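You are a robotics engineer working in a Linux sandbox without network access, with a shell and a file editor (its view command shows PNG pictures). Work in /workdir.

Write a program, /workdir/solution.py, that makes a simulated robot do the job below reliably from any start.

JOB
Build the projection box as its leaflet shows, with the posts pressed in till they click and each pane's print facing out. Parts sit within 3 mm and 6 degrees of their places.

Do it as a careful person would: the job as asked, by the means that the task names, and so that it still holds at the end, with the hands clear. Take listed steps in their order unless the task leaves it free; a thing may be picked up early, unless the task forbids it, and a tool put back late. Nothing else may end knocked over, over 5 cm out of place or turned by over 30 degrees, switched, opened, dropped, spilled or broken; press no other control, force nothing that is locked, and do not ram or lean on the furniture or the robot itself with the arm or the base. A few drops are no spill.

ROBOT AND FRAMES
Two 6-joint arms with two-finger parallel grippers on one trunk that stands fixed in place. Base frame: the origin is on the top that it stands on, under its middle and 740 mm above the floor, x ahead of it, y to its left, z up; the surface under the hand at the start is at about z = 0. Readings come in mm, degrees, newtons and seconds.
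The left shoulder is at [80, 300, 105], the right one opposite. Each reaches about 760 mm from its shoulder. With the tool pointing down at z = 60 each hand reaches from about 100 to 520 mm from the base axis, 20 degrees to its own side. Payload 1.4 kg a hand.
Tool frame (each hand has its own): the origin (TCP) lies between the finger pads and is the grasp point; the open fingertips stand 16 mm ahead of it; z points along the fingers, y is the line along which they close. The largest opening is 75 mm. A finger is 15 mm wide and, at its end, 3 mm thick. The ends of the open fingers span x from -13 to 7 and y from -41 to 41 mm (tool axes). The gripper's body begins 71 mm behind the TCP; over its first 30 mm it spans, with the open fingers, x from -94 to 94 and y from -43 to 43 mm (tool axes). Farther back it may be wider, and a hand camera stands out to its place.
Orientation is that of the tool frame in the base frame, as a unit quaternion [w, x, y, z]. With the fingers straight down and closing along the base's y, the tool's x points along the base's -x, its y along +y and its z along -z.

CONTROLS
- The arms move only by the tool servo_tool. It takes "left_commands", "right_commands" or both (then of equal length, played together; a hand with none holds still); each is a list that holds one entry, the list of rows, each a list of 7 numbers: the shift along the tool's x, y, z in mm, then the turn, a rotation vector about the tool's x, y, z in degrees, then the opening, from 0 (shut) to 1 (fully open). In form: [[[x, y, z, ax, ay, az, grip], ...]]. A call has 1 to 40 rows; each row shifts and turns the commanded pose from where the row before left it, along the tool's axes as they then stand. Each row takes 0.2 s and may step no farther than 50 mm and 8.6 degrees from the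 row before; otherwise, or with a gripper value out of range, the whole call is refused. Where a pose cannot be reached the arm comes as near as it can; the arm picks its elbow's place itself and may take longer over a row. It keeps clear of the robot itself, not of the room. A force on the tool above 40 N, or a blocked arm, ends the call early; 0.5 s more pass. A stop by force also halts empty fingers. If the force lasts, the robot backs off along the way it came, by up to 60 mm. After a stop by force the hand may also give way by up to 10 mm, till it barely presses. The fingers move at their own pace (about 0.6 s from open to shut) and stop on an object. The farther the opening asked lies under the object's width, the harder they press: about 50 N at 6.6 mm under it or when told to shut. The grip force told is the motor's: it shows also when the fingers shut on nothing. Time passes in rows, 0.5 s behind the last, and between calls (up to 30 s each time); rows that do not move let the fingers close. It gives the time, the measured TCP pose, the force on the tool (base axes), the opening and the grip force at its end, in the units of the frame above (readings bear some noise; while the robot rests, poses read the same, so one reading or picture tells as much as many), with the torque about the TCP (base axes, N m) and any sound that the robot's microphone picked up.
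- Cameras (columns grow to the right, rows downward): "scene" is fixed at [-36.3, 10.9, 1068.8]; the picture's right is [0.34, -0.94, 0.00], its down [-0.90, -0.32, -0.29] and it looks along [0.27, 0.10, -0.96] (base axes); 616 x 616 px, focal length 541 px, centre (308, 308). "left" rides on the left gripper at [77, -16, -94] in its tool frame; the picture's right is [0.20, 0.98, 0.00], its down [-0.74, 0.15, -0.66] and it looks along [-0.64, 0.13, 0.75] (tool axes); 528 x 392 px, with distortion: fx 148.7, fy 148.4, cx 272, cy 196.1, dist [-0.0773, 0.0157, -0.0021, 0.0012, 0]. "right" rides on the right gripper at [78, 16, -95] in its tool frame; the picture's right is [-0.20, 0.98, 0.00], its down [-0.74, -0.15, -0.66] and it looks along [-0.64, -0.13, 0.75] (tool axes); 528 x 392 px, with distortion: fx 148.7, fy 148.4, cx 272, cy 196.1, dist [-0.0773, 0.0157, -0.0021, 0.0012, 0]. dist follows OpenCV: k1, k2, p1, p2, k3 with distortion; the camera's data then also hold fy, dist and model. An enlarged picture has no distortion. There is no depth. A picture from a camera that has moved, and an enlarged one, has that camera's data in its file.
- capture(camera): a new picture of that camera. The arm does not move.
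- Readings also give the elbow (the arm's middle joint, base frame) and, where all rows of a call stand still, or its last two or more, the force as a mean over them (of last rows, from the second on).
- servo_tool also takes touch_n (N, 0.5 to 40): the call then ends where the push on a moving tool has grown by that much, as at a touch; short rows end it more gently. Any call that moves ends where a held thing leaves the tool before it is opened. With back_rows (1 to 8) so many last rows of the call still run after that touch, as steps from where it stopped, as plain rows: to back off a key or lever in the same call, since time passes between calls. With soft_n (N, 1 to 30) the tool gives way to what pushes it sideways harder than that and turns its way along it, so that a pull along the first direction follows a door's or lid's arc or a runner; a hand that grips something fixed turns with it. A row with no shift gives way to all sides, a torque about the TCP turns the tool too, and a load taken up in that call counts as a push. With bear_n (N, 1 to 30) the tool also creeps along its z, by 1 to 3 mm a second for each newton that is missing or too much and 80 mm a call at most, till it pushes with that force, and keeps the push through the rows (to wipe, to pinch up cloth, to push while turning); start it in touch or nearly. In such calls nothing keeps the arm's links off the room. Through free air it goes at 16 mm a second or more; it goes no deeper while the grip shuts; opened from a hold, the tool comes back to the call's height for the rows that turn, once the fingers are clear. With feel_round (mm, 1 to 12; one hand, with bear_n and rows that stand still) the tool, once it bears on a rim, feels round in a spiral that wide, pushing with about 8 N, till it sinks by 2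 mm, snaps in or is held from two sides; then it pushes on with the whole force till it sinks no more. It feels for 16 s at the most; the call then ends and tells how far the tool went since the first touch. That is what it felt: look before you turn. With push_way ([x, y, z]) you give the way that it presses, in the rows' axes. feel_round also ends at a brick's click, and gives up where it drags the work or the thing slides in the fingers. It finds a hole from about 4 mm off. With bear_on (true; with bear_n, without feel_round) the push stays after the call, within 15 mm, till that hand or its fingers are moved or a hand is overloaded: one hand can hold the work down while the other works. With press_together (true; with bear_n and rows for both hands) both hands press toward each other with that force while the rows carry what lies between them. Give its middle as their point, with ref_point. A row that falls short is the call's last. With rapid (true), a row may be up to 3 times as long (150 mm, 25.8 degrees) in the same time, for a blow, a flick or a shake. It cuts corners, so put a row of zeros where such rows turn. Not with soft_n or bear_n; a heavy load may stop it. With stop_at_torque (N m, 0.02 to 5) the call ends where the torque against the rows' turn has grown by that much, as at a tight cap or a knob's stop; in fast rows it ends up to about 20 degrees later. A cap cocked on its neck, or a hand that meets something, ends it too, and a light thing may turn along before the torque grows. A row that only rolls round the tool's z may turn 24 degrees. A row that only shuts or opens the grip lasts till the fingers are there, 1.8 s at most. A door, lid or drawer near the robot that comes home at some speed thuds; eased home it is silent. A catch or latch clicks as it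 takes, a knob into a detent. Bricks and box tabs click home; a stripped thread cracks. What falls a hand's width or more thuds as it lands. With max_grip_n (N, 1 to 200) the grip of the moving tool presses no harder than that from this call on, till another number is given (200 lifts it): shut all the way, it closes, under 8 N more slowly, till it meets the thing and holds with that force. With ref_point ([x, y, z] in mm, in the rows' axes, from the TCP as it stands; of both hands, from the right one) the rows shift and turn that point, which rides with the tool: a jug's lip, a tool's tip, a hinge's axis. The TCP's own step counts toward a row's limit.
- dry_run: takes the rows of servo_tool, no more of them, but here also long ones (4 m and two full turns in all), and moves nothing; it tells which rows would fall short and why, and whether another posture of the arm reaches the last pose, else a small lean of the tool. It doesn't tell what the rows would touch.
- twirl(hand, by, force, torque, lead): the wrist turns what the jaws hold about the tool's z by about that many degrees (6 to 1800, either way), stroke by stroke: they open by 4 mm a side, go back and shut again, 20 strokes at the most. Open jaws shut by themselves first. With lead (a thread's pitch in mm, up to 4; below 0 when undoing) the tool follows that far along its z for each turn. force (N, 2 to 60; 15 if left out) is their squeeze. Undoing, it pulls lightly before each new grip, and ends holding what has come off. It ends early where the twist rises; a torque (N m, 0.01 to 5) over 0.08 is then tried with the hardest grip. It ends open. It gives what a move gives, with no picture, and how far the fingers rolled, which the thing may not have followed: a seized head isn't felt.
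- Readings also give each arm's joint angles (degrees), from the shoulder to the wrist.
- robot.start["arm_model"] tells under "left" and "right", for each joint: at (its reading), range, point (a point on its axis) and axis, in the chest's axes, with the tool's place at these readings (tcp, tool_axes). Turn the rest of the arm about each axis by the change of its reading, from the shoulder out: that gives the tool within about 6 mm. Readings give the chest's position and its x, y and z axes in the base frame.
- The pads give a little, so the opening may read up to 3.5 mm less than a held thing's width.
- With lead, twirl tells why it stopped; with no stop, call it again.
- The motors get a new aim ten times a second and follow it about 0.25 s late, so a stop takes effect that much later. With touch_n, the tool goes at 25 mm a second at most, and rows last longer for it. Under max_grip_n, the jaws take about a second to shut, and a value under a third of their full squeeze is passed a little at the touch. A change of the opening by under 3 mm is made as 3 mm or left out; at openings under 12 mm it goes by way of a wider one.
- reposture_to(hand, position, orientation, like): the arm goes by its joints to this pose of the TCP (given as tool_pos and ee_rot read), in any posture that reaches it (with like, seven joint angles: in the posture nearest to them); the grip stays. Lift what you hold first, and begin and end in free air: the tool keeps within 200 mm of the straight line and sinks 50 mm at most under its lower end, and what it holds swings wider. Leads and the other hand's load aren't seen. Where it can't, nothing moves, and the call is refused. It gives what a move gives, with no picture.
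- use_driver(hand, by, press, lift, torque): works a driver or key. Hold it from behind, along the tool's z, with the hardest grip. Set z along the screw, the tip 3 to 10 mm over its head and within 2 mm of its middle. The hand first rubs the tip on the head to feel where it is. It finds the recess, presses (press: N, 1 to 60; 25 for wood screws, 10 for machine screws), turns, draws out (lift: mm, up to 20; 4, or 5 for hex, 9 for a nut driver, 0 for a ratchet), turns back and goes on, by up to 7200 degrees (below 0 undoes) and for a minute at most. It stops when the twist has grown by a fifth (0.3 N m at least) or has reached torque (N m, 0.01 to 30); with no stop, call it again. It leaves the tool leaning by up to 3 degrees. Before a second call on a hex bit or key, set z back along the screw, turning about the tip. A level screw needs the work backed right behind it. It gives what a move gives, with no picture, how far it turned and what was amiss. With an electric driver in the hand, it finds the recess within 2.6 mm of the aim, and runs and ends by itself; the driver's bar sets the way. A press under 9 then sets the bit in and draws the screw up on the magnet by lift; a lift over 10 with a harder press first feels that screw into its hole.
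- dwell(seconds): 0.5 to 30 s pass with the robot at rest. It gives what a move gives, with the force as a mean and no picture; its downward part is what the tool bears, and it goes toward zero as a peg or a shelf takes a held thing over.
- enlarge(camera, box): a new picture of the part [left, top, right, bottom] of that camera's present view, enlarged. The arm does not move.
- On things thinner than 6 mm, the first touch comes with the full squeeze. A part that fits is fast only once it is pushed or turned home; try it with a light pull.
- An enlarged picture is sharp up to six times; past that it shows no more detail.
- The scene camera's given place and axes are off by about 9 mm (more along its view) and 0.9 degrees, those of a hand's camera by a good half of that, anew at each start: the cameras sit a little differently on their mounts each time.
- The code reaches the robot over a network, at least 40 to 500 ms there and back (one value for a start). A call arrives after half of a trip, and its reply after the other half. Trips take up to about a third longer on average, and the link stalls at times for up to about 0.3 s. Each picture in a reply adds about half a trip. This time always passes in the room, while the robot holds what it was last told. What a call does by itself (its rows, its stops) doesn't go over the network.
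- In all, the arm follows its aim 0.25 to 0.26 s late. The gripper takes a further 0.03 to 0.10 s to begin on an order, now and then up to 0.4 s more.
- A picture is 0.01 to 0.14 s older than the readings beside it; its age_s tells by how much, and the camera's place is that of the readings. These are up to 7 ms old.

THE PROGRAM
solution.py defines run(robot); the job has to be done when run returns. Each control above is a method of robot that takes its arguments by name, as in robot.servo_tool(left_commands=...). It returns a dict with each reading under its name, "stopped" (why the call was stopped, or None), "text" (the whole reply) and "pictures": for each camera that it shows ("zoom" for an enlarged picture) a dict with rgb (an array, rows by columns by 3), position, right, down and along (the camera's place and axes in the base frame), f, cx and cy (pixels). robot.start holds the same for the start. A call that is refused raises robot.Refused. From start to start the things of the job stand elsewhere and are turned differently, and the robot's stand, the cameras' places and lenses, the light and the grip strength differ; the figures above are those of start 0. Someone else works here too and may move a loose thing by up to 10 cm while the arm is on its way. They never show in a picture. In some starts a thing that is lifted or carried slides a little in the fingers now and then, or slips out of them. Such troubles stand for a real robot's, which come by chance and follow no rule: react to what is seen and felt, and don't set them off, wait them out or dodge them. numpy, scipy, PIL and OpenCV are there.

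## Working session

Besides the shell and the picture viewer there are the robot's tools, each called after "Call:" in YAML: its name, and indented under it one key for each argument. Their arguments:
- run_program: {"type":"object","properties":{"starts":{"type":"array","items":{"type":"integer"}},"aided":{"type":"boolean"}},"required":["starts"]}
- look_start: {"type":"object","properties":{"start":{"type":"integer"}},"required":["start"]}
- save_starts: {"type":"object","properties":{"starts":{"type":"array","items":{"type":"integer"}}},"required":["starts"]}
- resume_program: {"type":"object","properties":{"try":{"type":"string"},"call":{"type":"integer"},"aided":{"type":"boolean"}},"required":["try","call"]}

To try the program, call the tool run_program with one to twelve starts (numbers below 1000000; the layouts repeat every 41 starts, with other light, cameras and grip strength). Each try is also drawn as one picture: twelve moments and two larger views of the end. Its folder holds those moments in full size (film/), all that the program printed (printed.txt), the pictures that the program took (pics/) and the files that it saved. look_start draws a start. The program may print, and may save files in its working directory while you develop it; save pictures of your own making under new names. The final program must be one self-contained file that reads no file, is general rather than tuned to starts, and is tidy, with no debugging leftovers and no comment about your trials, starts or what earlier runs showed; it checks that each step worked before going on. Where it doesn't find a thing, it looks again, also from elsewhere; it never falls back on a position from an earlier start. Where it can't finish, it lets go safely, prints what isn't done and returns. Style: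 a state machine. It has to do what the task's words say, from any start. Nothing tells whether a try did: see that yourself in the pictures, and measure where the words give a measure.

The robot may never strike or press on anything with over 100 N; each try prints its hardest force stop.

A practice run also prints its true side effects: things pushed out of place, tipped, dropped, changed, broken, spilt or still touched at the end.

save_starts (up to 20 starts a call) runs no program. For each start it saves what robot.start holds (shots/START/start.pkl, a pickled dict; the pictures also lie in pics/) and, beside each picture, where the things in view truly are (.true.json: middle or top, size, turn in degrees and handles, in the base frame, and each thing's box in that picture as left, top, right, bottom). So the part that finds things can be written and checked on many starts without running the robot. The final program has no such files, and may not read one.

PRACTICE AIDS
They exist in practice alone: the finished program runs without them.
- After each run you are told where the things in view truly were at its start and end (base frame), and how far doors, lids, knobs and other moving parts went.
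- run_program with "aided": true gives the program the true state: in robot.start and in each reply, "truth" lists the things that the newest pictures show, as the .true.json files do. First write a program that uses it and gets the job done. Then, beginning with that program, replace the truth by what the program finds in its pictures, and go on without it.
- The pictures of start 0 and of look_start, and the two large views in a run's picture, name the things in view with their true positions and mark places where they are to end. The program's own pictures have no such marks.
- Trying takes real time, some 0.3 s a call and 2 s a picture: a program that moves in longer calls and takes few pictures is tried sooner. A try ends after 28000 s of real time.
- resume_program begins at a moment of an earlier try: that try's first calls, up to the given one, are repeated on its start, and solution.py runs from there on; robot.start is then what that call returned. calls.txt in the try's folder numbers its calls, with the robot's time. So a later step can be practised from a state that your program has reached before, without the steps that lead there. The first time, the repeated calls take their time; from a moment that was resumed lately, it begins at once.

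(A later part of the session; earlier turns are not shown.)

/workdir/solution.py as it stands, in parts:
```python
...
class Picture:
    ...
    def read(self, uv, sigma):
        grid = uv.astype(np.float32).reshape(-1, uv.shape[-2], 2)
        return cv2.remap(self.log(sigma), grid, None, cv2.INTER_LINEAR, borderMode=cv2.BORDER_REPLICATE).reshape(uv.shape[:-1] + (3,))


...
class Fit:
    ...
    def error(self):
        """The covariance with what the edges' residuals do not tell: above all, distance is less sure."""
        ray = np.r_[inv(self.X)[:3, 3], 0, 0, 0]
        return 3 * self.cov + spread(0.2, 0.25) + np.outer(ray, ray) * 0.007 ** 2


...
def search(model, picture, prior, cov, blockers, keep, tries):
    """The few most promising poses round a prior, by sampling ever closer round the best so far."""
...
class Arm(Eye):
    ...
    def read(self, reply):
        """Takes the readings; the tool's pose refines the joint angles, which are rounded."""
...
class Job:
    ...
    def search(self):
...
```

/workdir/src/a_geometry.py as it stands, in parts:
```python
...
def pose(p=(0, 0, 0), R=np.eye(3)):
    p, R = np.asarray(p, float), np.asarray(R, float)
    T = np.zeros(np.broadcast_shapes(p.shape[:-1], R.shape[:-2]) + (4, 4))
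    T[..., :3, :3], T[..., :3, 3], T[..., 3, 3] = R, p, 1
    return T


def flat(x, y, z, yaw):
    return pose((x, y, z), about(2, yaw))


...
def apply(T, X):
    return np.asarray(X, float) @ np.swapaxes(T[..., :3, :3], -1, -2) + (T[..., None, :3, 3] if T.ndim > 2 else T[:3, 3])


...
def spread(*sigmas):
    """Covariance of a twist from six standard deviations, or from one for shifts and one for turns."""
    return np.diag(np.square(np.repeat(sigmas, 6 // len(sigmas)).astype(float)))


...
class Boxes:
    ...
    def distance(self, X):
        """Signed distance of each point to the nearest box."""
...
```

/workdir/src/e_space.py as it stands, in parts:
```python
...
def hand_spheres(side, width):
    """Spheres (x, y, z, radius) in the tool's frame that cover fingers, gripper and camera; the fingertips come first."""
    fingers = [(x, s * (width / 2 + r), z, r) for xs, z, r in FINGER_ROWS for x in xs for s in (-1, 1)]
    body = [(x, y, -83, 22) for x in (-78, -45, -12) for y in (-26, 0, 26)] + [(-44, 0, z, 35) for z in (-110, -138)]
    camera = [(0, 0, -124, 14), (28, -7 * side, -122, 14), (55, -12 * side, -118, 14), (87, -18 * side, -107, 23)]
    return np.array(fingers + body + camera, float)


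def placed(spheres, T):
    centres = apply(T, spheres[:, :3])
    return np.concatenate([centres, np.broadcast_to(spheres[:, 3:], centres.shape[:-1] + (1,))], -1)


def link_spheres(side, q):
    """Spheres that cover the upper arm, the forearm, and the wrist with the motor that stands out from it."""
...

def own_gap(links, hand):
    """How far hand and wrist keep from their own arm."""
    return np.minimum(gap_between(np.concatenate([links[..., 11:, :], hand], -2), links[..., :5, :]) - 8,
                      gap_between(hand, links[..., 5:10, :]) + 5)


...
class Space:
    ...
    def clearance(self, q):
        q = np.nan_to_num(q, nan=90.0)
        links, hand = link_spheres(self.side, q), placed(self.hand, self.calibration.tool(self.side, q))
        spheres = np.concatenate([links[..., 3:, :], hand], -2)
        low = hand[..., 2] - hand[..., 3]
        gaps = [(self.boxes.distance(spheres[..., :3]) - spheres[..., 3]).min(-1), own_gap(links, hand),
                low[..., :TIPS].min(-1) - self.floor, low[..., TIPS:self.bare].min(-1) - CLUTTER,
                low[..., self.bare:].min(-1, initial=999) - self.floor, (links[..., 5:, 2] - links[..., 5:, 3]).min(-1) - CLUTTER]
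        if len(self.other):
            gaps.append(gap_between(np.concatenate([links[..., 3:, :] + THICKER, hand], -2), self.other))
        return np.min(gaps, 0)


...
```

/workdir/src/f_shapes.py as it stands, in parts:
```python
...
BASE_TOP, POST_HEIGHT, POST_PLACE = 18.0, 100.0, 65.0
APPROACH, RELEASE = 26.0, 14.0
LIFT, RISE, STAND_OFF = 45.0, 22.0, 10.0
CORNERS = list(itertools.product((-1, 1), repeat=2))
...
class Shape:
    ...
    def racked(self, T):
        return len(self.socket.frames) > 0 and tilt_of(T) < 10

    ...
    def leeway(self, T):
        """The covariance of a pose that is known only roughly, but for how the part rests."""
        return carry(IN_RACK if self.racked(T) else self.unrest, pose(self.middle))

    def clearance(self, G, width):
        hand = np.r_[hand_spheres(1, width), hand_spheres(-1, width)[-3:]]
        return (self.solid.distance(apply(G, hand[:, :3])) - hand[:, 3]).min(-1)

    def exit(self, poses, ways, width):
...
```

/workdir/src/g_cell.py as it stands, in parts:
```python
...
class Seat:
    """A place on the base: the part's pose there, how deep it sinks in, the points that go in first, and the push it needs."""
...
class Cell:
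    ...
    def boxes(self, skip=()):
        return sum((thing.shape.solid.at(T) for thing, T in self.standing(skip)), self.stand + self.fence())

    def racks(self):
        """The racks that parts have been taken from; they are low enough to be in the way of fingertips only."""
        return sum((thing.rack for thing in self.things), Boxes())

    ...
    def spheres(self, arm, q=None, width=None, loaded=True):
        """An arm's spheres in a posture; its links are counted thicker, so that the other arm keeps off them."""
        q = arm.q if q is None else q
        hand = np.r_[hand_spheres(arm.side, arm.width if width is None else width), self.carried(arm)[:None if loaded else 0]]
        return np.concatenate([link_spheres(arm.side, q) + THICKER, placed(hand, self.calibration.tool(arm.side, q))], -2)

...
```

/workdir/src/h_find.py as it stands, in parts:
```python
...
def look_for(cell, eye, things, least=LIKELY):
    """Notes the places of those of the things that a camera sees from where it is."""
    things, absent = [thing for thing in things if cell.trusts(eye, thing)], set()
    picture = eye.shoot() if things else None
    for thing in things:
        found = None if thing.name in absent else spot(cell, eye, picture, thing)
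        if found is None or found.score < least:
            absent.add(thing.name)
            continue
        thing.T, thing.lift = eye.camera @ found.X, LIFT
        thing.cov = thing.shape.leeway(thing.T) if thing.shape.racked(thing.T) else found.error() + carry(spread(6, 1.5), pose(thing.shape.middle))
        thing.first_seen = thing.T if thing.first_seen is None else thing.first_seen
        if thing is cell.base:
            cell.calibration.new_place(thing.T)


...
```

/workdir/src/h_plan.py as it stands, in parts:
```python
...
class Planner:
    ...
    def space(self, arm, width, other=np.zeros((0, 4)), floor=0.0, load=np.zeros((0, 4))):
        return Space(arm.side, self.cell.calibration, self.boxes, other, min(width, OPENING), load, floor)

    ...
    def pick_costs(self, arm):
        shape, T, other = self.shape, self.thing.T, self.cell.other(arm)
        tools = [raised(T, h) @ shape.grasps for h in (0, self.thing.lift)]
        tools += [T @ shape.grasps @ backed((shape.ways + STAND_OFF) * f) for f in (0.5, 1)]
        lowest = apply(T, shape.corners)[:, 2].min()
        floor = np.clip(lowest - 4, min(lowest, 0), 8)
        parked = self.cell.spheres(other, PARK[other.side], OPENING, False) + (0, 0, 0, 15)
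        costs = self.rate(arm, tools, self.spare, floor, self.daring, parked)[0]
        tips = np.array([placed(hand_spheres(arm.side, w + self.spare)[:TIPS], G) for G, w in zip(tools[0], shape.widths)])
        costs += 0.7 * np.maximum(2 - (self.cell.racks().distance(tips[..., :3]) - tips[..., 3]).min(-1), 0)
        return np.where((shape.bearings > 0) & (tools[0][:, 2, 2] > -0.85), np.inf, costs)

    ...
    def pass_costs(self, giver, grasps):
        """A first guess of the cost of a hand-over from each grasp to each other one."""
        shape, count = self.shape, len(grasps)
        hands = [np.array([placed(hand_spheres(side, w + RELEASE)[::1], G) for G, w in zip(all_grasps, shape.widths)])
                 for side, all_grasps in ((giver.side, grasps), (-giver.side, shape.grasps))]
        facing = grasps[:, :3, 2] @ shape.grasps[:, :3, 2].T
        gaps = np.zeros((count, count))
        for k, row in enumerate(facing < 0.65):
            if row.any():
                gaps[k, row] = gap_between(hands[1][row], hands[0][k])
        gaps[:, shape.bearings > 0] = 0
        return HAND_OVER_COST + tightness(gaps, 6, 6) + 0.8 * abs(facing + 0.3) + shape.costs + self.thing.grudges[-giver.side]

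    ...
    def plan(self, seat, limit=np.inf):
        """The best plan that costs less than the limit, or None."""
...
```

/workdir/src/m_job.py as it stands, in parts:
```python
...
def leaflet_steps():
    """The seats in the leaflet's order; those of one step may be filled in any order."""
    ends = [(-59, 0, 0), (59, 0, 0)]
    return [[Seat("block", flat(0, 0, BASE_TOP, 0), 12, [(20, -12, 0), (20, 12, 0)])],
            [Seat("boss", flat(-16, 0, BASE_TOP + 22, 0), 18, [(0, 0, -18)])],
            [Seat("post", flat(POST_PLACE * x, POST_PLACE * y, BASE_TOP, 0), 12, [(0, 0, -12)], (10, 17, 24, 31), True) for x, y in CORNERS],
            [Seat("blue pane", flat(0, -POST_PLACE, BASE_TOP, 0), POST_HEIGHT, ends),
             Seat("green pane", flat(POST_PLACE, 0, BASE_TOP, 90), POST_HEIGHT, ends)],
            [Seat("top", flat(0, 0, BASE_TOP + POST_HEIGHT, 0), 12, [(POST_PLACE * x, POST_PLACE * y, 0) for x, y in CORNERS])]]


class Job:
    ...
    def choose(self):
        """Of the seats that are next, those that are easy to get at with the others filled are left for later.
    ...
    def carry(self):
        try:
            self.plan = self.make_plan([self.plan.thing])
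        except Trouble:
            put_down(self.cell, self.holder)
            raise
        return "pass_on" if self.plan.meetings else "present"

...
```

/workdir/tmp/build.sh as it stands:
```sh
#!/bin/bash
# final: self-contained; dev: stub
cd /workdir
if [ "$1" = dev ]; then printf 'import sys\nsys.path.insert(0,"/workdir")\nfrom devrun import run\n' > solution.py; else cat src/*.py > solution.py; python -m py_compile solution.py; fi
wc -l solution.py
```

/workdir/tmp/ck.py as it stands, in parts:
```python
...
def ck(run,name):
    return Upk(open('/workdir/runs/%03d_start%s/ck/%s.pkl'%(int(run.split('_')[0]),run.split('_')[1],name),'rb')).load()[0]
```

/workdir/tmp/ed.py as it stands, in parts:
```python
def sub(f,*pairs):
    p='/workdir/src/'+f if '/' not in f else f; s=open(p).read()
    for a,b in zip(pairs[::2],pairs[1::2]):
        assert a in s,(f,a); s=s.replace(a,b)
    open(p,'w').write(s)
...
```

Call:
resume_program:
  try: "051_start310"
  call: 353
  aided: true

```text
start 310: the program ran to its end; ended at 1251 s after 192 calls; force stops 0; side effects: views pane0 is still touched; picture: runs/054_start310/film.png
truly, at the start (base frame, mm): projection base middle [329.0, 167.0, 15.0], turned 135.0 degrees; orange step block middle [182.0, 540.0, 33.0], turned -101.0 degrees; orange round boss middle [349.0, 366.0, 28.0], turned -59.0 degrees; blue pane middle [321.0, -170.0, 57.0], turned -89.0 degrees; green pane middle [406.0, -169.0, 57.0], turned -89.0 degrees; yellow pane middle [436.0, 518.0, 25.0], turned 33.0 degrees; grooved post middle [231.0, -91.0, 70.0], turned -89.0 degrees; grooved post middle [232.0, -151.0, 70.0], turned -89.0 degrees; grooved post middle [233.0, -211.0, 70.0], turned -89.0 degrees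; grooved post middle [233.0, -271.0, 70.0], turned -89.0 degrees; parts board middle [347.0, -179.0, 14.0], turned -89.0 degrees; parts board middle [356.0, 459.0, 13.0], turned -90.0 degrees; projection box leaflet middle [626.0, 160.0, 133.0], turned -90.0 degrees
truly, at the end (base frame, mm): projection base middle [329.0, 167.0, 15.0], turned 135.0 degrees; orange step block middle [329.0, 167.0, 45.0], turned 135.0 degrees; orange round boss middle [340.0, 157.0, 42.0], turned -109.0 degrees; blue pane middle [375.0, 213.0, 67.0], turned 134.0 degrees; green pane middle [283.0, 214.0, 67.0], turned -135.0 degrees; yellow pane middle [436.0, 518.0, 25.0], turned 33.0 degrees; grooved post middle [421.0, 166.0, 68.0], turned -45.0 degrees; grooved post middle [237.0, 168.0, 68.0], turned -45.0 degrees; grooved post middle [329.0, 259.0, 68.0], turned -46.0 degrees; grooved post middle [328.0, 75.0, 68.0], turned -45.0 degrees; projection box leaflet middle [626.0, 160.0, 133.0], turned -90.0 degrees; parts board middle [356.0, 459.0, 13.0], turned -90.0 degrees; parts board middle [347.0, -179.0, 14.0], turned -89.0 degrees
```

```bash
cd /workdir; grep -E "PRINT|STATE (pick|carry|release)" runs/054_start310/log.txt | cut -c1-100 | head; cp -r src src_bak_054; tmp/build.sh final; python -m pyflakes solution.py 2>&1 | head; python - <<'EOF'
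import ast,re,collections
src=open('/workdir/solution.py').read(); t=ast.parse(src)
names=[n.name for n in ast.walk(t) if isinstance(n,(ast.FunctionDef,ast.ClassDef))]
names+=[x.id for n in t.body if isinstance(n,ast.Assign) for tg in n.targets for x in ast.walk(tg) if isinstance(x,ast.Name)]
names+=[x.attr for x in ast.walk(t) if isinstance(x,ast.Attribute) and isinstance(x.ctx,ast.Store)]
for n in sorted(set(names)):
    if len(re.findall(r'\b'+n+r'\b',src))<2: print('unused',n)
print(max(len(l) for l in src.split('\n')), sum(len(l)>140 for l in src.split('\n')))
print([l for l in src.split('\n') if re.search(r'open\(|truth|pickle|print\(|import ',l)])
EOF
head -20 solution.py
```

```text
370  785.6 STATE pick (real 38 s)
385  809.1 STATE carry (real 58 s)
398  841.1 STATE carry (real 92 s)
413  878.8 STATE carry (real 130 s)
465 1032.7 STATE release (real 378 s)
477 1071.8 STATE pick (real 424 s)
486 1091.3 STATE carry (real 438 s)
502 1125.8 STATE carry (real 471 s)
520 1165.1 STATE carry (real 510 s)
545 1250.7 STATE release (real 635 s)
2554 solution.py
python3.13: No module named pyflakes
unused __add__
149 7
['import contextlib', 'import itertools', 'import cv2', 'import numpy as np', 'from scipy.optimize import least_squares', 'from scipy.spatial.transform import Rotation', '    def read_print(self, arm, thing):', '    if score and thing.shape.lettering is not None and not cell.read_print(arm, thing):', '            print("Setback in the state \'%s\': %s" % (state, trouble))', '        print("Not mounted: " + ", ".join(undone) + "." if undone else "The projection box is built.")']
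import contextlib
import itertools

import cv2
import numpy as np
from scipy.optimize import least_squares
from scipy.spatial.transform import Rotation

# ----------------------------------------------------------------------------- rigid motions
# Poses are 4 x 4 matrices in mm; a twist is a shift (mm) and a rotation vector (degrees).

EX, EY, EZ = np.eye(3)
DEG = np.pi / 180
DOWN = np.diag([-1.0, 1.0, -1.0])


def rot(v):
    return Rotation.from_rotvec(np.asarray(v, float) * DEG).as_matrix()
```

```bash
cd /workdir && grep -c least_squares solution.py; awk 'length>140 {print FILENAME": "FNR": "$0}' src/*.py; sed -n '/^def run/,$p' solution.py; grep -n "jacobian\|DOWN\b" solution.py | head
```

```text
1
src/f_shapes.py: 243:     return pane_shape(BLUE, PALE_BLUE, [(-36, 2), (-36, 22), (4, 22), (4, 54), (36, 54), (36, 2)], [(-30, 22), (-30, 44), (-2, 44), (-2, 22)])
src/g_cell.py: 106:             height = 135 if thing is self.base and len(self.calibration.places) else apply(thing.shape.rests[0][0], thing.shape.corners)[:, 2].max()
src/h_find.py: 95:         thing.cov = thing.shape.leeway(thing.T) if thing.shape.racked(thing.T) else found.error() + carry(spread(6, 1.5), pose(thing.shape.middle))
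src/h_plan.py: 63:                 gaps = np.minimum(own_gap(link_spheres(arm.side, aims), hand), (self.cell.stand.distance(hand[..., :3]) - hand[..., 3]).min(-1) + 15)
src/h_plan.py: 103:             close = min(self.space(taker, width, held[0]).clearance(coming[n]).min(), self.space(giver, 30, held[1]).clearance(leaving[n]).min())
src/h_plan.py: 104:             wide = min(self.space(taker, width, floor=120).clearance(coming[n]).min(), self.space(giver, 30, floor=120).clearance(leaving[n]).min(),
src/m_job.py: 10:             [Seat("post", flat(POST_PLACE * x, POST_PLACE * y, BASE_TOP, 0), 12, [(0, 0, -12)], (10, 17, 24, 31), True) for x, y in CORNERS],
def run(robot):
    job, state = Job(robot), "start"
    while state:
        state = job.step(state)
14:DOWN = np.diag([-1.0, 1.0, -1.0])
520:    R = R4 @ about(0, side * (q[4] - 90)) @ about(2, side * q[5]) @ DOWN
537:    M = about(2, -swing) @ R @ DOWN
556:def jacobian(side, q):
750:        A = np.r_[jacobian(self.side, q) * weight[:, None], np.eye(6) * 30]
```

```bash
cd /workdir && cat > tmp/e1.py <<'EOF'
from ed import *
sub("a_geometry.py", """import contextlib
""", '''"""Builds the projection box: block, boss, four posts, the two side panes and the top, in the leaflet's order.

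Parts are found and measured by fitting models of their edges to the pictures. The arms are calibrated on the base,
grasps and hand-overs are planned for each part, and each part is lined up over its seat under both hand cameras
before it is pushed home. The state machine is the class Job at the end of this file.
"""
import contextlib
''', "from scipy.optimize import least_squares\n", "")
sub("f_shapes.py", """(36, 54), (36, 2)], [(-30, 22),""", """(36, 54), (36, 2)],
                      [(-30, 22),""")
sub("g_cell.py", """            height = 135 if thing is self.base and len(self.calibration.places) else apply(thing.shape.rests[0][0], thing.shape.corners)[:, 2].max()
""", """            begun = thing is self.base and len(self.calibration.places)
            height = 135 if begun else apply(thing.shape.rests[0][0], thing.shape.corners)[:, 2].max()
""")
sub("h_find.py", """        thing.T, thing.lift = eye.camera @ found.X, LIFT
        thing.cov = thing.shape.leeway(thing.T) if thing.shape.racked(thing.T) else found.error() + carry(spread(6, 1.5), pose(thing.shape.middle))
""", """        shape, thing.T, thing.lift = thing.shape, eye.camera @ found.X, LIFT
        thing.cov = shape.leeway(thing.T) if shape.racked(thing.T) else found.error() + carry(spread(6, 1.5), pose(shape.middle))
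""")
sub("h_plan.py", """                gaps = np.minimum(own_gap(link_spheres(arm.side, aims), hand), (self.cell.stand.distance(hand[..., :3]) - hand[..., 3]).min(-1) + 15)
""", """                gaps = np.minimum(own_gap(link_spheres(arm.side, aims), hand), gap_to(self.cell.stand, hand) + 15)
""", """(self.cell.racks().distance(tips[..., :3]) - tips[..., 3]).min(-1)""", """gap_to(self.cell.racks(), tips)""",
"""            close = min(self.space(taker, width, held[0]).clearance(coming[n]).min(), self.space(giver, 30, held[1]).clearance(leaving[n]).min())
            wide = min(self.space(taker, width, floor=120).clearance(coming[n]).min(), self.space(giver, 30, floor=120).clearance(leaving[n]).min(),
                       self.boxes.distance(apply(T, shape.corners)).min())
""", """            close = min(self.space(taker, width, held[0]).clearance(coming[n]).min(),
                        self.space(giver, 30, held[1]).clearance(leaving[n]).min())
            wide = min(self.space(taker, width, floor=120).clearance(coming[n]).min(),
                       self.space(giver, 30, floor=120).clearance(leaving[n]).min(), self.boxes.distance(apply(T, shape.corners)).min())
""", "hand_spheres(side, w + RELEASE)[::1]", "hand_spheres(side, w + RELEASE)")
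sub("e_space.py", """def own_gap(links, hand):""", '''def gap_to(boxes, spheres):
    """The least gap between some boxes and a set of spheres, or each of a stack of such sets."""
    return (boxes.distance(spheres[..., :3]) - spheres[..., 3]).min(-1)


def own_gap(links, hand):''', """(self.boxes.distance(spheres[..., :3]) - spheres[..., 3]).min(-1)""", "gap_to(self.boxes, spheres)")
sub("f_shapes.py", """        return (self.solid.distance(apply(G, hand[:, :3])) - hand[:, 3]).min(-1)
""", """        return gap_to(self.solid, placed(hand, G))
""")
sub("m_job.py", """            [Seat("post", flat(POST_PLACE * x, POST_PLACE * y, BASE_TOP, 0), 12, [(0, 0, -12)], (10, 17, 24, 31), True) for x, y in CORNERS],
""", """            [Seat("post", flat(x, y, BASE_TOP, 0), 12, [(0, 0, -12)], (10, 17, 24, 31), True) for x, y in corners],
""", """    ends = [(-59, 0, 0), (59, 0, 0)]
""", """    ends, corners = [(-59, 0, 0), (59, 0, 0)], POST_PLACE * np.array(CORNERS)
""", """[(POST_PLACE * x, POST_PLACE * y, 0) for x, y in CORNERS])]]""", """[(x, y, 0) for x, y in corners])]]""")
EOF
cd tmp && python e1.py; cd ..; tmp/build.sh final; awk 'length>140' solution.py; python - <<'EOF'
import sys; sys.path[:0]=['/workdir','/workdir/tmp']
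from ck import *
import importlib.util
job=ck('51_309','355_recover') if False else None
import solution
for f in (solution.block_shape,solution.boss_shape,solution.post_shape,solution.front_shape,solution.top_shape): print(len(f().grasps),end=' ')
print([ (s.name,s.T[:3,3].tolist(),s.entries.shape) for st in solution.leaflet_steps() for s in st])
import glob
f=sorted(glob.glob('/workdir/runs/051_start309/ck/*_choose.pkl'),key=lambda f:int(f.split('/')[-1].split('_')[0]))
for g in f:
    job=ck('51_309',g.split('/')[-1][:-4]); t0=time.time(); print(job.choose(),job.seat.name,job.plan and round(job.plan.cost,1),round(time.time()-t0,1))
EOF
```

```text
2567 solution.py
138 420 220 256 112 [('block', [0.0, 0.0, 18.0], (2, 3)), ('boss', [-16.0, 0.0, 40.0], (1, 3)), ('post', [-65.0, -65.0, 18.0], (1, 3)), ('post', [-65.0, 65.0, 18.0], (1, 3)), ('post', [65.0, -65.0, 18.0], (1, 3)), ('post', [65.0, 65.0, 18.0], (1, 3)), ('blue pane', [0.0, -65.0, 18.0], (2, 3)), ('green pane', [65.0, 0.0, 18.0], (2, 3)), ('top', [0.0, 0.0, 118.0], (4, 3))]
locate block 0.5 0.2
locate boss 1.8 2.2
locate post 0.7 4.4
locate post 1.2 3.3
locate post 1.1 1.2
locate post 3.6 0.4
locate blue pane 9.6 1.4
locate blue pane 6.4 1.1
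locate green pane 2.2 0.2
locate top 7.4 1.2
finish top 0.5 0.0
```

Call:
run_program:
  starts: [1000,1001,1002,1003,1004,1005,1006,1007,1008,1009,1010,1011]
  aided: false

```text
start 1000: the program ran to its end; ended at 1472 s after 644 calls; force stops 0; side effects: none; picture: runs/055_start1000/film.png
truly, at the start (base frame, mm): projection base middle [242.0, 126.0, 15.0], turned 172.0 degrees; orange step block middle [178.0, 521.0, 33.0], turned 20.0 degrees; orange round boss middle [475.0, 350.0, 28.0], turned -119.0 degrees; blue pane middle [305.0, -162.0, 57.0], turned -89.0 degrees; green pane middle [390.0, -160.0, 57.0], turned -89.0 degrees; yellow pane middle [396.0, 496.0, 27.0], turned -170.0 degrees; grooved post middle [215.0, -84.0, 70.0], turned -89.0 degrees; grooved post middle [216.0, -144.0, 70.0], turned -89.0 degrees; grooved post middle [218.0, -204.0, 70.0], turned -89.0 degrees; grooved post middle [219.0, -264.0, 70.0], turned -89.0 degrees; parts board middle [332.0, -171.0, 14.0], turned -89.0 degrees; parts board middle [356.0, 475.0, 13.0], turned -90.0 degrees; projection box leaflet middle [626.0, 160.0, 133.0], turned -90.0 degrees
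truly, at the end (base frame, mm): projection base middle [242.0, 126.0, 15.0], turned 172.0 degrees; orange step block middle [241.0, 126.0, 45.0], turned 172.0 degrees; orange round boss middle [257.0, 123.0, 42.0], turned -120.0 degrees; blue pane middle [251.0, 190.0, 67.0], turned 172.0 degrees; green pane middle [177.0, 135.0, 67.0], turned -98.0 degrees; yellow pane middle [242.0, 126.0, 129.0], turned 172.0 degrees; grooved post middle [187.0, 199.0, 68.0], turned -99.0 degrees; grooved post middle [296.0, 52.0, 68.0], turned -9.0 degrees; grooved post middle [315.0, 180.0, 68.0], turned -98.0 degrees; grooved post middle [168.0, 71.0, 68.0], turned -10.0 degrees; parts board middle [332.0, -171.0, 14.0], turned -89.0 degrees; parts board middle [356.0, 475.0, 13.0], turned -90.0 degrees
The projection box is built.

start 1001: the program ran to its end; ended at 1682 s after 773 calls; force stops 0; side effects: none; picture: runs/055_start1001/film.png
truly, at the start (base frame, mm): projection base middle [264.0, -170.0, 15.0], turned -152.0 degrees; orange step block middle [159.0, 55.0, 35.0], turned 10.0 degrees; orange round boss middle [155.0, 190.0, 28.0], turned -175.0 degrees; blue pane middle [248.0, -526.0, 57.0], turned -90.0 degrees; green pane middle [333.0, -526.0, 57.0], turned -90.0 degrees; yellow pane middle [355.0, 183.0, 27.0], turned -149.0 degrees; grooved post middle [159.0, -446.0, 70.0], turned -90.0 degrees; grooved post middle [159.0, -506.0, 70.0], turned -90.0 degrees; grooved post middle [159.0, -566.0, 70.0], turned -90.0 degrees; grooved post middle [159.0, -626.0, 70.0], turned -90.0 degrees; projection box leaflet middle [571.0, -207.0, 133.0], turned -93.0 degrees; parts board middle [297.0, 165.0, 13.0], turned -88.0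 degrees; parts board middle [274.0, -536.0, 14.0], turned -90.0 degrees; red drape middle [517.0, 610.0, 21.0], its own corners [[533.0, 645.0, 1.0], [431.0, 710.0, 1.0], [521.0, 528.0, 2.0], [614.0, 539.0, 1.0]], 24% lying open
truly, at the end (base frame, mm): projection base middle [263.0, -170.0, 15.0], turned -152.0 degrees; orange step block middle [263.0, -170.0, 45.0], turned -152.0 degrees; orange round boss middle [277.0, -163.0, 42.0], turned 84.0 degrees; blue pane middle [233.0, -112.0, 67.0], turned -152.0 degrees; green pane middle [206.0, -201.0, 67.0], turned -62.0 degrees; yellow pane middle [263.0, -170.0, 129.0], turned -152.0 degrees; grooved post middle [351.0, -197.0, 68.0], turned 28.0 degrees; grooved post middle [290.0, -82.0, 68.0], turned 27.0 degrees; grooved post middle [237.0, -258.0, 68.0], turned -62.0 degrees; grooved post middle [176.0, -143.0, 68.0], turned 28.0 degrees; projection box leaflet middle [571.0, -207.0, 133.0], turned -93.0 degrees; parts board middle [274.0, -536.0, 14.0], turned -90.0 degrees; parts board middle [297.0, 165.0, 13.0], turned -88.0 degrees; red drape middle [517.0, 610.0, 21.0], its own corners [[533.0, 645.0, 1.0], [431.0, 710.0, 1.0], [521.0, 528.0, 2.0], [614.0, 539.0, 1.0]], 24% lying open
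The projection box is built.

start 1002: the program ran to its end; ended at 1554 s after 608 calls; force stops 0; side effects: none; picture: runs/055_start1002/film.png
truly, at the start (base frame, mm): projection base middle [287.0, 125.0, 15.0], turned -108.0 degrees; orange step block middle [307.0, 549.0, 35.0], turned 12.0 degrees; orange round boss middle [199.0, 365.0, 28.0], turned -54.0 degrees; blue pane middle [318.0, -202.0, 57.0], turned -87.0 degrees; green pane middle [401.0, -197.0, 57.0], turned -87.0 degrees; yellow pane middle [459.0, 425.0, 26.0], turned -174.0 degrees; grooved post middle [225.0, -127.0, 70.0], turned -87.0 degrees; grooved post middle [228.0, -187.0, 70.0], turned -87.0 degrees; grooved post middle [232.0, -247.0, 70.0], turned -87.0 degrees; grooved post middle [235.0, -307.0, 70.0], turned -87.0 degrees; parts board middle [345.0, -210.0, 14.0], turned -87.0 degrees; parts board middle [356.0, 425.0, 13.0], turned -90.0 degrees; projection box leaflet middle [626.0, 110.0, 133.0], turned -90.0 degrees
truly, at the end (base frame, mm): projection base middle [287.0, 125.0, 15.0], turned -108.0 degrees; orange step block middle [286.0, 126.0, 45.0], turned -107.0 degrees; orange round boss middle [291.0, 141.0, 42.0], turned -40.0 degrees; blue pane middle [224.0, 146.0, 67.0], turned -108.0 degrees; green pane middle [266.0, 63.0, 67.0], turned -19.0 degrees; yellow pane middle [287.0, 126.0, 129.0], turned -108.0 degrees; grooved post middle [246.0, 208.0, 68.0], turned -18.0 degrees; grooved post middle [328.0, 43.0, 68.0], turned -19.0 degrees; grooved post middle [204.0, 84.0, 68.0], turned -18.0 degrees; grooved post middle [369.0, 166.0, 68.0], turned 71.0 degrees; parts board middle [356.0, 425.0, 13.0], turned -90.0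 degrees; parts board middle [345.0, -209.0, 14.0], turned -87.0 degrees
The projection box is built.

start 1003: the program ran to its end; ended at 1501 s after 653 calls; force stops 0; side effects: none; picture: runs/055_start1003/film.png
truly, at the start (base frame, mm): projection base middle [267.0, 146.0, 15.0], turned 174.0 degrees; orange step block middle [186.0, 411.0, 35.0], turned -62.0 degrees; orange round boss middle [493.0, 445.0, 28.0], turned -178.0 degrees; blue pane middle [313.0, -138.0, 57.0], turned -90.0 degrees; green pane middle [398.0, -138.0, 57.0], turned -90.0 degrees; yellow pane middle [358.0, 390.0, 22.0], turned -94.0 degrees; grooved post middle [224.0, -59.0, 70.0], turned -90.0 degrees; grooved post middle [224.0, -119.0, 70.0], turned -90.0 degrees; grooved post middle [224.0, -179.0, 70.0], turned -90.0 degrees; grooved post middle [225.0, -239.0, 70.0], turned -90.0 degrees; parts board middle [339.0, -148.0, 14.0], turned -90.0 degrees; parts board middle [343.0, 487.0, 13.0], turned -86.0 degrees; projection box leaflet middle [631.0, 177.0, 133.0], turned -90.0 degrees
truly, at the end (base frame, mm): projection base middle [267.0, 145.0, 15.0], turned 174.0 degrees; orange step block middle [267.0, 146.0, 45.0], turned 175.0 degrees; orange round boss middle [282.0, 145.0, 42.0], turned 144.0 degrees; blue pane middle [274.0, 210.0, 67.0], turned 174.0 degrees; green pane middle [202.0, 152.0, 67.0], turned -96.0 degrees; yellow pane middle [267.0, 146.0, 129.0], turned 174.0 degrees; grooved post middle [324.0, 74.0, 68.0], turned -6.0 degrees; grooved post middle [209.0, 217.0, 68.0], turned -96.0 degrees; grooved post middle [338.0, 203.0, 68.0], turned -6.0 degrees; grooved post middle [195.0, 88.0, 68.0], turned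 -5.0 degrees; parts board middle [343.0, 487.0, 13.0], turned -86.0 degrees; parts board middle [339.0, -148.0, 14.0], turned -90.0 degrees
The projection box is built.

start 1004: the program ran to its end; ended at 1569 s after 665 calls; force stops 0; side effects: none; picture: runs/055_start1004/film.png
truly, at the start (base frame, mm): projection base middle [222.0, 129.0, 15.0], turned 85.0 degrees; orange step block middle [177.0, 611.0, 32.0], turned -93.0 degrees; orange round boss middle [319.0, 372.0, 28.0], turned 75.0 degrees; blue pane middle [287.0, -143.0, 57.0], turned -88.0 degrees; green pane middle [371.0, -141.0, 57.0], turned -88.0 degrees; yellow pane middle [474.0, 522.0, 24.0], turned 12.0 degrees; grooved post middle [196.0, -66.0, 70.0], turned -88.0 degrees; grooved post middle [197.0, -126.0, 70.0], turned -88.0 degrees; grooved post middle [199.0, -186.0, 70.0], turned -88.0 degrees; grooved post middle [201.0, -246.0, 70.0], turned -88.0 degrees; parts board middle [313.0, -152.0, 14.0], turned -88.0 degrees; parts board middle [351.0, 494.0, 13.0], turned -92.0 degrees; projection box leaflet middle [611.0, 54.0, 133.0], turned -87.0 degrees
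truly, at the end (base frame, mm): projection base middle [222.0, 129.0, 15.0], turned 85.0 degrees; orange step block middle [222.0, 130.0, 45.0], turned 85.0 degrees; orange round boss middle [221.0, 114.0, 42.0], turned 39.0 degrees; blue pane middle [287.0, 124.0, 67.0], turned 85.0 degrees; green pane middle [228.0, 194.0, 67.0], turned 175.0 degrees; yellow pane middle [223.0, 130.0, 129.0], turned 85.0 degrees; grooved post middle [163.0, 199.0, 68.0], turned -95.0 degrees; grooved post middle [282.0, 59.0, 68.0], turned -5.0 degrees; grooved post middle [152.0, 70.0, 68.0], turned -5.0 degrees; grooved post middle [293.0, 189.0, 68.0], turned -95.0 degrees; parts board middle [351.0, 494.0, 13.0], turned -92.0 degrees; parts board middle [313.0, -152.0, 14.0], turned -88.0 degrees
The projection box is built.

start 1005: the program ran to its end; ended at 1532 s after 572 calls; force stops 0; side effects: none; picture: runs/055_start1005/film.png
truly, at the start (base frame, mm): projection base middle [385.0, 129.0, 15.0], turned 91.0 degrees; orange step block middle [201.0, 503.0, 35.0], turned 134.0 degrees; orange round boss middle [255.0, 338.0, 20.0], turned 115.0 degrees; blue pane middle [289.0, -154.0, 57.0], turned -92.0 degrees; green pane middle [374.0, -157.0, 57.0], turned -92.0 degrees; yellow pane middle [478.0, 533.0, 22.0], turned -167.0 degrees; grooved post middle [203.0, -71.0, 70.0], turned -92.0 degrees; grooved post middle [201.0, -131.0, 70.0], turned -92.0 degrees; grooved post middle [199.0, -191.0, 70.0], turned -92.0 degrees; grooved post middle [197.0, -251.0, 70.0], turned -92.0 degrees; parts board middle [315.0, -165.0, 14.0], turned -92.0 degrees; parts board middle [339.0, 515.0, 13.0], turned -86.0 degrees; projection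 box leaflet middle [624.0, 141.0, 133.0], turned -89.0 degrees
truly, at the end (base frame, mm): projection base middle [385.0, 129.0, 15.0], turned 91.0 degrees; orange step block middle [385.0, 129.0, 45.0], turned 91.0 degrees; orange round boss middle [385.0, 114.0, 42.0], turned 51.0 degrees; blue pane middle [450.0, 130.0, 67.0], turned 91.0 degrees; green pane middle [384.0, 194.0, 67.0], turned -179.0 degrees; yellow pane middle [385.0, 128.0, 129.0], turned 91.0 degrees; grooved post middle [451.0, 65.0, 68.0], turned 1.0 degrees; grooved post middle [321.0, 63.0, 68.0], turned 0.0 degrees; grooved post middle [449.0, 195.0, 68.0], turned 1.0 degrees; grooved post middle [319.0, 193.0, 68.0], turned -89.0 degrees; parts board middle [339.0, 515.0, 13.0], turned -86.0 degrees; parts board middle [315.0, -164.0, 14.0], turned -92.0 degrees
The projection box is built.

start 1006: the program ran to its end; ended at 1386 s after 586 calls; force stops 0; side effects: none; picture: runs/055_start1006/film.png
truly, at the start (base frame, mm): projection base middle [312.0, -33.0, 15.0], turned -62.0 degrees; orange step block middle [197.0, 161.0, 35.0], turned -46.0 degrees; orange round boss middle [275.0, 205.0, 28.0], turned -163.0 degrees; blue pane middle [310.0, -380.0, 57.0], turned -99.0 degrees; green pane middle [393.0, -393.0, 57.0], turned -99.0 degrees; yellow pane middle [477.0, 324.0, 24.0], turned -167.0 degrees; grooved post middle [235.0, -286.0, 70.0], turned -99.0 degrees; grooved post middle [226.0, -345.0, 70.0], turned -99.0 degrees; grooved post middle [216.0, -405.0, 70.0], turned -99.0 degrees; grooved post middle [206.0, -464.0, 70.0], turned -99.0 degrees; parts board middle [356.0, 275.0, 13.0], turned -90.0 degrees; parts board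 middle [334.0, -394.0, 14.0], turned -99.0 degrees; projection box leaflet middle [626.0, -40.0, 133.0], turned -90.0 degrees
truly, at the end (base frame, mm): projection base middle [312.0, -33.0, 15.0], turned -62.0 degrees; orange step block middle [312.0, -32.0, 45.0], turned -62.0 degrees; orange round boss middle [305.0, -18.0, 42.0], turned -161.0 degrees; blue pane middle [255.0, -63.0, 67.0], turned -62.0 degrees; green pane middle [342.0, -90.0, 67.0], turned 28.0 degrees; yellow pane middle [313.0, -33.0, 129.0], turned -62.0 degrees; grooved post middle [339.0, 55.0, 68.0], turned -62.0 degrees; grooved post middle [225.0, -6.0, 68.0], turned -62.0 degrees; grooved post middle [285.0, -121.0, 68.0], turned -62.0 degrees; grooved post middle [400.0, -60.0, 68.0], turned -62.0 degrees; parts board middle [334.0, -394.0, 14.0], turned -99.0 degrees; parts board middle [356.0, 275.0, 13.0], turned -90.0 degrees
The projection box is built.

start 1007: the program ran to its end; ended at 1531 s after 564 calls; force stops 0; side effects: none; picture: runs/055_start1007/film.png
truly, at the start (base frame, mm): projection base middle [329.0, 167.0, 15.0], turned 135.0 degrees; orange step block middle [182.0, 540.0, 33.0], turned -101.0 degrees; orange round boss middle [349.0, 366.0, 28.0], turned -59.0 degrees; blue pane middle [321.0, -170.0, 57.0], turned -89.0 degrees; green pane middle [406.0, -169.0, 57.0], turned -89.0 degrees; yellow pane middle [436.0, 518.0, 25.0], turned 33.0 degrees; grooved post middle [231.0, -91.0, 70.0], turned -89.0 degrees; grooved post middle [232.0, -151.0, 70.0], turned -89.0 degrees; grooved post middle [233.0, -211.0, 70.0], turned -89.0 degrees; grooved post middle [233.0, -271.0, 70.0], turned -89.0 degrees;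 parts board middle [347.0, -179.0, 14.0], turned -89.0 degrees; parts board middle [356.0, 459.0, 13.0], turned -90.0 degrees; projection box leaflet middle [626.0, 160.0, 133.0], turned -90.0 degrees
truly, at the end (base frame, mm): projection base middle [329.0, 167.0, 15.0], turned 135.0 degrees; orange step block middle [328.0, 167.0, 45.0], turned 134.0 degrees; orange round boss middle [340.0, 156.0, 42.0], turned -108.0 degrees; blue pane middle [375.0, 212.0, 67.0], turned 135.0 degrees; green pane middle [283.0, 214.0, 67.0], turned -135.0 degrees; yellow pane middle [329.0, 167.0, 129.0], turned 134.0 degrees; grooved post middle [237.0, 168.0, 68.0], turned -135.0 degrees; grooved post middle [421.0, 166.0, 68.0], turned -45.0 degrees; grooved post middle [330.0, 259.0, 68.0], turned -46.0 degrees; grooved post middle [328.0, 75.0, 68.0], turned -45.0 degrees; parts board middle [347.0, -179.0, 14.0], turned -89.0 degrees; parts board middle [356.0, 459.0, 13.0], turned -90.0 degrees
The projection box is built.

start 1008: the program ran to its end; ended at 1488 s after 582 calls; force stops 0; side effects: none; picture: runs/055_start1008/film.png
truly, at the start (base frame, mm): projection base middle [252.0, 45.0, 15.0], turned -40.0 degrees; orange step block middle [198.0, 261.0, 35.0], turned 161.0 degrees; orange round boss middle [429.0, 279.0, 28.0], turned -106.0 degrees; blue pane middle [308.0, -258.0, 57.0], turned -86.0 degrees; green pane middle [393.0, -253.0, 57.0], turned -86.0 degrees; yellow pane middle [336.0, 443.0, 25.0], turned 141.0 degrees; grooved post middle [214.0, -184.0, 70.0], turned -86.0 degrees; grooved post middle [218.0, -244.0, 70.0], turned -86.0 degrees; grooved post middle [222.0, -304.0, 70.0], turned -86.0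 degrees; grooved post middle [226.0, -364.0, 70.0], turned -86.0 degrees; parts board middle [335.0, -266.0, 14.0], turned -86.0 degrees; parts board middle [289.0, 386.0, 13.0], turned -91.0 degrees; projection box leaflet middle [631.0, 54.0, 133.0], turned -91.0 degrees
truly, at the end (base frame, mm): projection base middle [252.0, 45.0, 15.0], turned -40.0 degrees; orange step block middle [252.0, 45.0, 45.0], turned -40.0 degrees; orange round boss middle [239.0, 56.0, 42.0], turned 164.0 degrees; blue pane middle [209.0, -4.0, 67.0], turned -40.0 degrees; green pane middle [301.0, 3.0, 67.0], turned 50.0 degrees; yellow pane middle [252.0, 45.0, 129.0], turned -41.0 degrees; grooved post middle [244.0, 137.0, 68.0], turned -41.0 degrees; grooved post middle [160.0, 38.0, 68.0], turned 50.0 degrees; grooved post middle [343.0, 53.0, 68.0], turned 50.0 degrees; grooved post middle [259.0, -46.0, 68.0], turned -40.0 degrees; parts board middle [335.0, -266.0, 14.0], turned -86.0 degrees; parts board middle [289.0, 386.0, 13.0], turned -91.0 degrees
Setback in the state 'pass_on': a pose is out of reach
The projection box is built.

start 1009: the program ran to its end; ended at 1600 s after 657 calls; force stops 0; side effects: none; picture: runs/055_start1009/film.png
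truly, at the start (base frame, mm): projection base middle [271.0, 133.0, 15.0], turned 10.0 degrees; orange step block middle [213.0, 344.0, 27.0], turned -174.0 degrees; orange round boss middle [329.0, 337.0, 20.0], turned 88.0 degrees; blue pane middle [293.0, -167.0, 57.0], turned -84.0 degrees; green pane middle [378.0, -159.0, 57.0], turned -84.0 degrees; yellow pane middle [338.0, 504.0, 27.0], turned -47.0 degrees; grooved post middle [197.0, -96.0, 70.0], turned -84.0 degrees; grooved post middle [203.0, -156.0, 70.0], turned -84.0 degrees; grooved post middle [209.0, -216.0, 70.0], turned -84.0 degrees; grooved post middle [215.0, -275.0, 70.0], turned -84.0 degrees; parts board middle [320.0, -174.0, 14.0], turned -84.0 degrees; parts board middle [329.0, 505.0, 13.0], turned -101.0 degrees; projection box leaflet middle [626.0, 160.0, 133.0], turned -90.0 degrees
truly, at the end (base frame, mm): projection base middle [271.0, 133.0, 15.0], turned 10.0 degrees; orange step block middle [271.0, 132.0, 45.0], turned 12.0 degrees; orange round boss middle [256.0, 129.0, 42.0], turned -40.0 degrees; blue pane middle [282.0, 69.0, 67.0], turned 10.0 degrees; green pane middle [335.0, 145.0, 67.0], turned 100.0 degrees; yellow pane middle [270.0, 134.0, 129.0], turned 10.0 degrees; grooved post middle [195.0, 186.0, 68.0], turned -80.0 degrees; grooved post middle [346.0, 80.0, 68.0], turned -80.0 degrees; grooved post middle [218.0, 58.0, 68.0], turned 10.0 degrees; grooved post middle [323.0, 208.0, 68.0], turned -81.0 degrees; parts board middle [329.0, 505.0, 13.0], turned -101.0 degrees; parts board middle [320.0, -174.0, 14.0], turned -85.0 degrees
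Setback in the state 'pick': the boss is not where it was
The projection box is built.

start 1010: the program ran to its end; ended at 1625 s after 631 calls; force stops 0; side effects: none; picture: runs/055_start1010/film.png
truly, at the start (base frame, mm): projection base middle [336.0, 165.0, 15.0], turned 19.0 degrees; orange step block middle [231.0, 388.0, 35.0], turned 104.0 degrees; orange round boss middle [215.0, 610.0, 28.0], turned 35.0 degrees; blue pane middle [301.0, -166.0, 57.0], turned -96.0 degrees; green pane middle [385.0, -175.0, 57.0], turned -96.0 degrees; yellow pane middle [461.0, 501.0, 25.0], turned 89.0 degrees; grooved post middle [221.0, -78.0, 70.0], turned -96.0 degrees; grooved post middle [214.0, -137.0, 70.0], turned -96.0 degrees; grooved post middle [208.0, -197.0, 70.0], turned -96.0 degrees; grooved post middle [202.0, -257.0, 70.0], turned -96.0 degrees; parts board middle [326.0, -179.0, 14.0], turned -96.0 degrees; parts board middle [345.0, 496.0, 13.0], turned -90.0 degrees; projection box leaflet middle [623.0, 92.0, 133.0], turned -88.0 degrees
truly, at the end (base frame, mm): projection base middle [335.0, 165.0, 15.0], turned 19.0 degrees; orange step block middle [335.0, 166.0, 45.0], turned 18.0 degrees; orange round boss middle [320.0, 161.0, 42.0], turned 44.0 degrees; blue pane middle [356.0, 104.0, 67.0], turned 19.0 degrees; green pane middle [396.0, 186.0, 67.0], turned 109.0 degrees; yellow pane middle [335.0, 166.0, 129.0], turned 19.0 degrees; grooved post middle [253.0, 205.0, 68.0], turned 19.0 degrees; grooved post middle [418.0, 125.0, 68.0], turned -71.0 degrees; grooved post middle [375.0, 248.0, 68.0], turned -71.0 degrees; grooved post middle [295.0, 82.0, 68.0], turned 20.0 degrees; parts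 board middle [345.0, 496.0, 13.0], turned -90.0 degrees; parts board middle [326.0, -178.0, 14.0], turned -96.0 degrees
The projection box is built.

start 1011: the program ran to its end; ended at 1408 s after 547 calls; force stops 0; side effects: none; picture: runs/055_start1011/film.png
truly, at the start (base frame, mm): projection base middle [300.0, 169.0, 15.0], turned -164.0 degrees; orange step block middle [210.0, 359.0, 35.0], turned 163.0 degrees; orange round boss middle [186.0, 551.0, 28.0], turned 52.0 degrees; blue pane middle [291.0, -171.0, 57.0], turned -87.0 degrees; green pane middle [376.0, -167.0, 57.0], turned -87.0 degrees; yellow pane middle [382.0, 521.0, 24.0], turned -164.0 degrees; grooved post middle [198.0, -95.0, 70.0], turned -87.0 degrees; grooved post middle [201.0, -155.0, 70.0], turned -87.0 degrees; grooved post middle [204.0, -215.0, 70.0], turned -87.0 degrees; grooved post middle [207.0, -275.0, 70.0], turned -87.0 degrees; parts board middle [318.0, -180.0, 14.0], turned -87.0 degrees; parts board middle [345.0, 454.0, 13.0], turned -86.0 degrees; projection box leaflet middle [626.0, 160.0, 133.0], turned -90.0 degrees
truly, at the end (base frame, mm): projection base middle [300.0, 170.0, 15.0], turned -164.0 degrees; orange step block middle [300.0, 170.0, 45.0], turned -164.0 degrees; orange round boss middle [315.0, 174.0, 42.0], turned -107.0 degrees; blue pane middle [282.0, 232.0, 67.0], turned -164.0 degrees; green pane middle [238.0, 152.0, 67.0], turned -74.0 degrees; yellow pane middle [300.0, 170.0, 129.0], turned -164.0 degrees; grooved post middle [220.0, 215.0, 68.0], turned 16.0 degrees; grooved post middle [380.0, 125.0, 68.0], turned 15.0 degrees; grooved post middle [255.0, 89.0, 68.0], turned 15.0 degrees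; grooved post middle [345.0, 250.0, 68.0], turned -74.0 degrees; parts board middle [345.0, 454.0, 13.0], turned -86.0 degrees; parts board middle [317.0, -178.0, 14.0], turned -87.0 degrees
The projection box is built.
```

```bash
cd /workdir; cp solution.py tmp/solution_055.py; ls runs/055_start1000 runs/055_start1000/film; cat runs/055_start1009/printed.txt; ls runs/055_start1000/pics | grep -v -E "png|^[0-9]+_(zoom|left|right|scene).json" | head
```

```text
runs/055_start1000:
calls.txt
film
film.png
pics
printed.txt
solution.py

runs/055_start1000/film:
00_0s.png
01_39s.png
02_100s.png
03_156s.png
04_237s.png
05_332s.png
06_516s.png
07_710s.png
08_888s.png
09_1049s.png
10_1291s.png
11_1472s.png
Setback in the state 'pick': the boss is not where it was
The projection box is built.
```

View /workdir/runs/055_start1009/film.png

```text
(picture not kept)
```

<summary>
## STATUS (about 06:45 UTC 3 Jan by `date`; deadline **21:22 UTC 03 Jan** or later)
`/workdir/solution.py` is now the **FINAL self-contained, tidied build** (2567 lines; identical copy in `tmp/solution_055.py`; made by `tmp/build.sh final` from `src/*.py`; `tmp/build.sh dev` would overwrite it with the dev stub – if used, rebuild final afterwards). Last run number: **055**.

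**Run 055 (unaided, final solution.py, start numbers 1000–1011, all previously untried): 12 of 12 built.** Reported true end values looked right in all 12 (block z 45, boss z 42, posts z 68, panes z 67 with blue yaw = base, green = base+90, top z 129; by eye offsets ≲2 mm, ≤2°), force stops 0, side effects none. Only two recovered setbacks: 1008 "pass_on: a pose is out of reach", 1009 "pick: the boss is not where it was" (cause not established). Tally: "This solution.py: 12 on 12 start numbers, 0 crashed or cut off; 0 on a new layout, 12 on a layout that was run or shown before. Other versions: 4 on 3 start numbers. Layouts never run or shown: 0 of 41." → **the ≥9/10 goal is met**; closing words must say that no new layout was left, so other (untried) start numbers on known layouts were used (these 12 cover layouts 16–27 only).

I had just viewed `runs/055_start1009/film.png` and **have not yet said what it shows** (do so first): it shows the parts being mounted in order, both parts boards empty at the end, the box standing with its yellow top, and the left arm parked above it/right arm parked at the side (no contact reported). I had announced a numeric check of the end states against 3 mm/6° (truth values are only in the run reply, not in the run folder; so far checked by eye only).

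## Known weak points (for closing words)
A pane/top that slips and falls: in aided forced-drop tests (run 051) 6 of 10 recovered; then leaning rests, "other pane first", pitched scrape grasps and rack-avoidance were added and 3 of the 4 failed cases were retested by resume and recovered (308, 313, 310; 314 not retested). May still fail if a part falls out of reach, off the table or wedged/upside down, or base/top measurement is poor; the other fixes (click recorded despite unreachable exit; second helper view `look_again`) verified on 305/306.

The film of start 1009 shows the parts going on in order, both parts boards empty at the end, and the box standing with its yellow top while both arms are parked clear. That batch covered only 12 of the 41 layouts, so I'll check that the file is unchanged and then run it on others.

```bash
cd /workdir && cmp solution.py tmp/solution_055.py && echo same && wc -l solution.py && df -h . | tail -1 && ls runs | tail -5 && ls runs/055_start1009 && grep -n "open(\|import \|truth" solution.py | head -30
```

```text
same
2567 solution.py
/dev/vda        252G   50G   32G  61% /
055_start1007
055_start1008
055_start1009
055_start1010
055_start1011
calls.txt
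film
film.png
pics
printed.txt
solution.py
7:import contextlib
8:import itertools
10:import cv2
11:import numpy as np
12:from scipy.spatial.transform import Rotation
```

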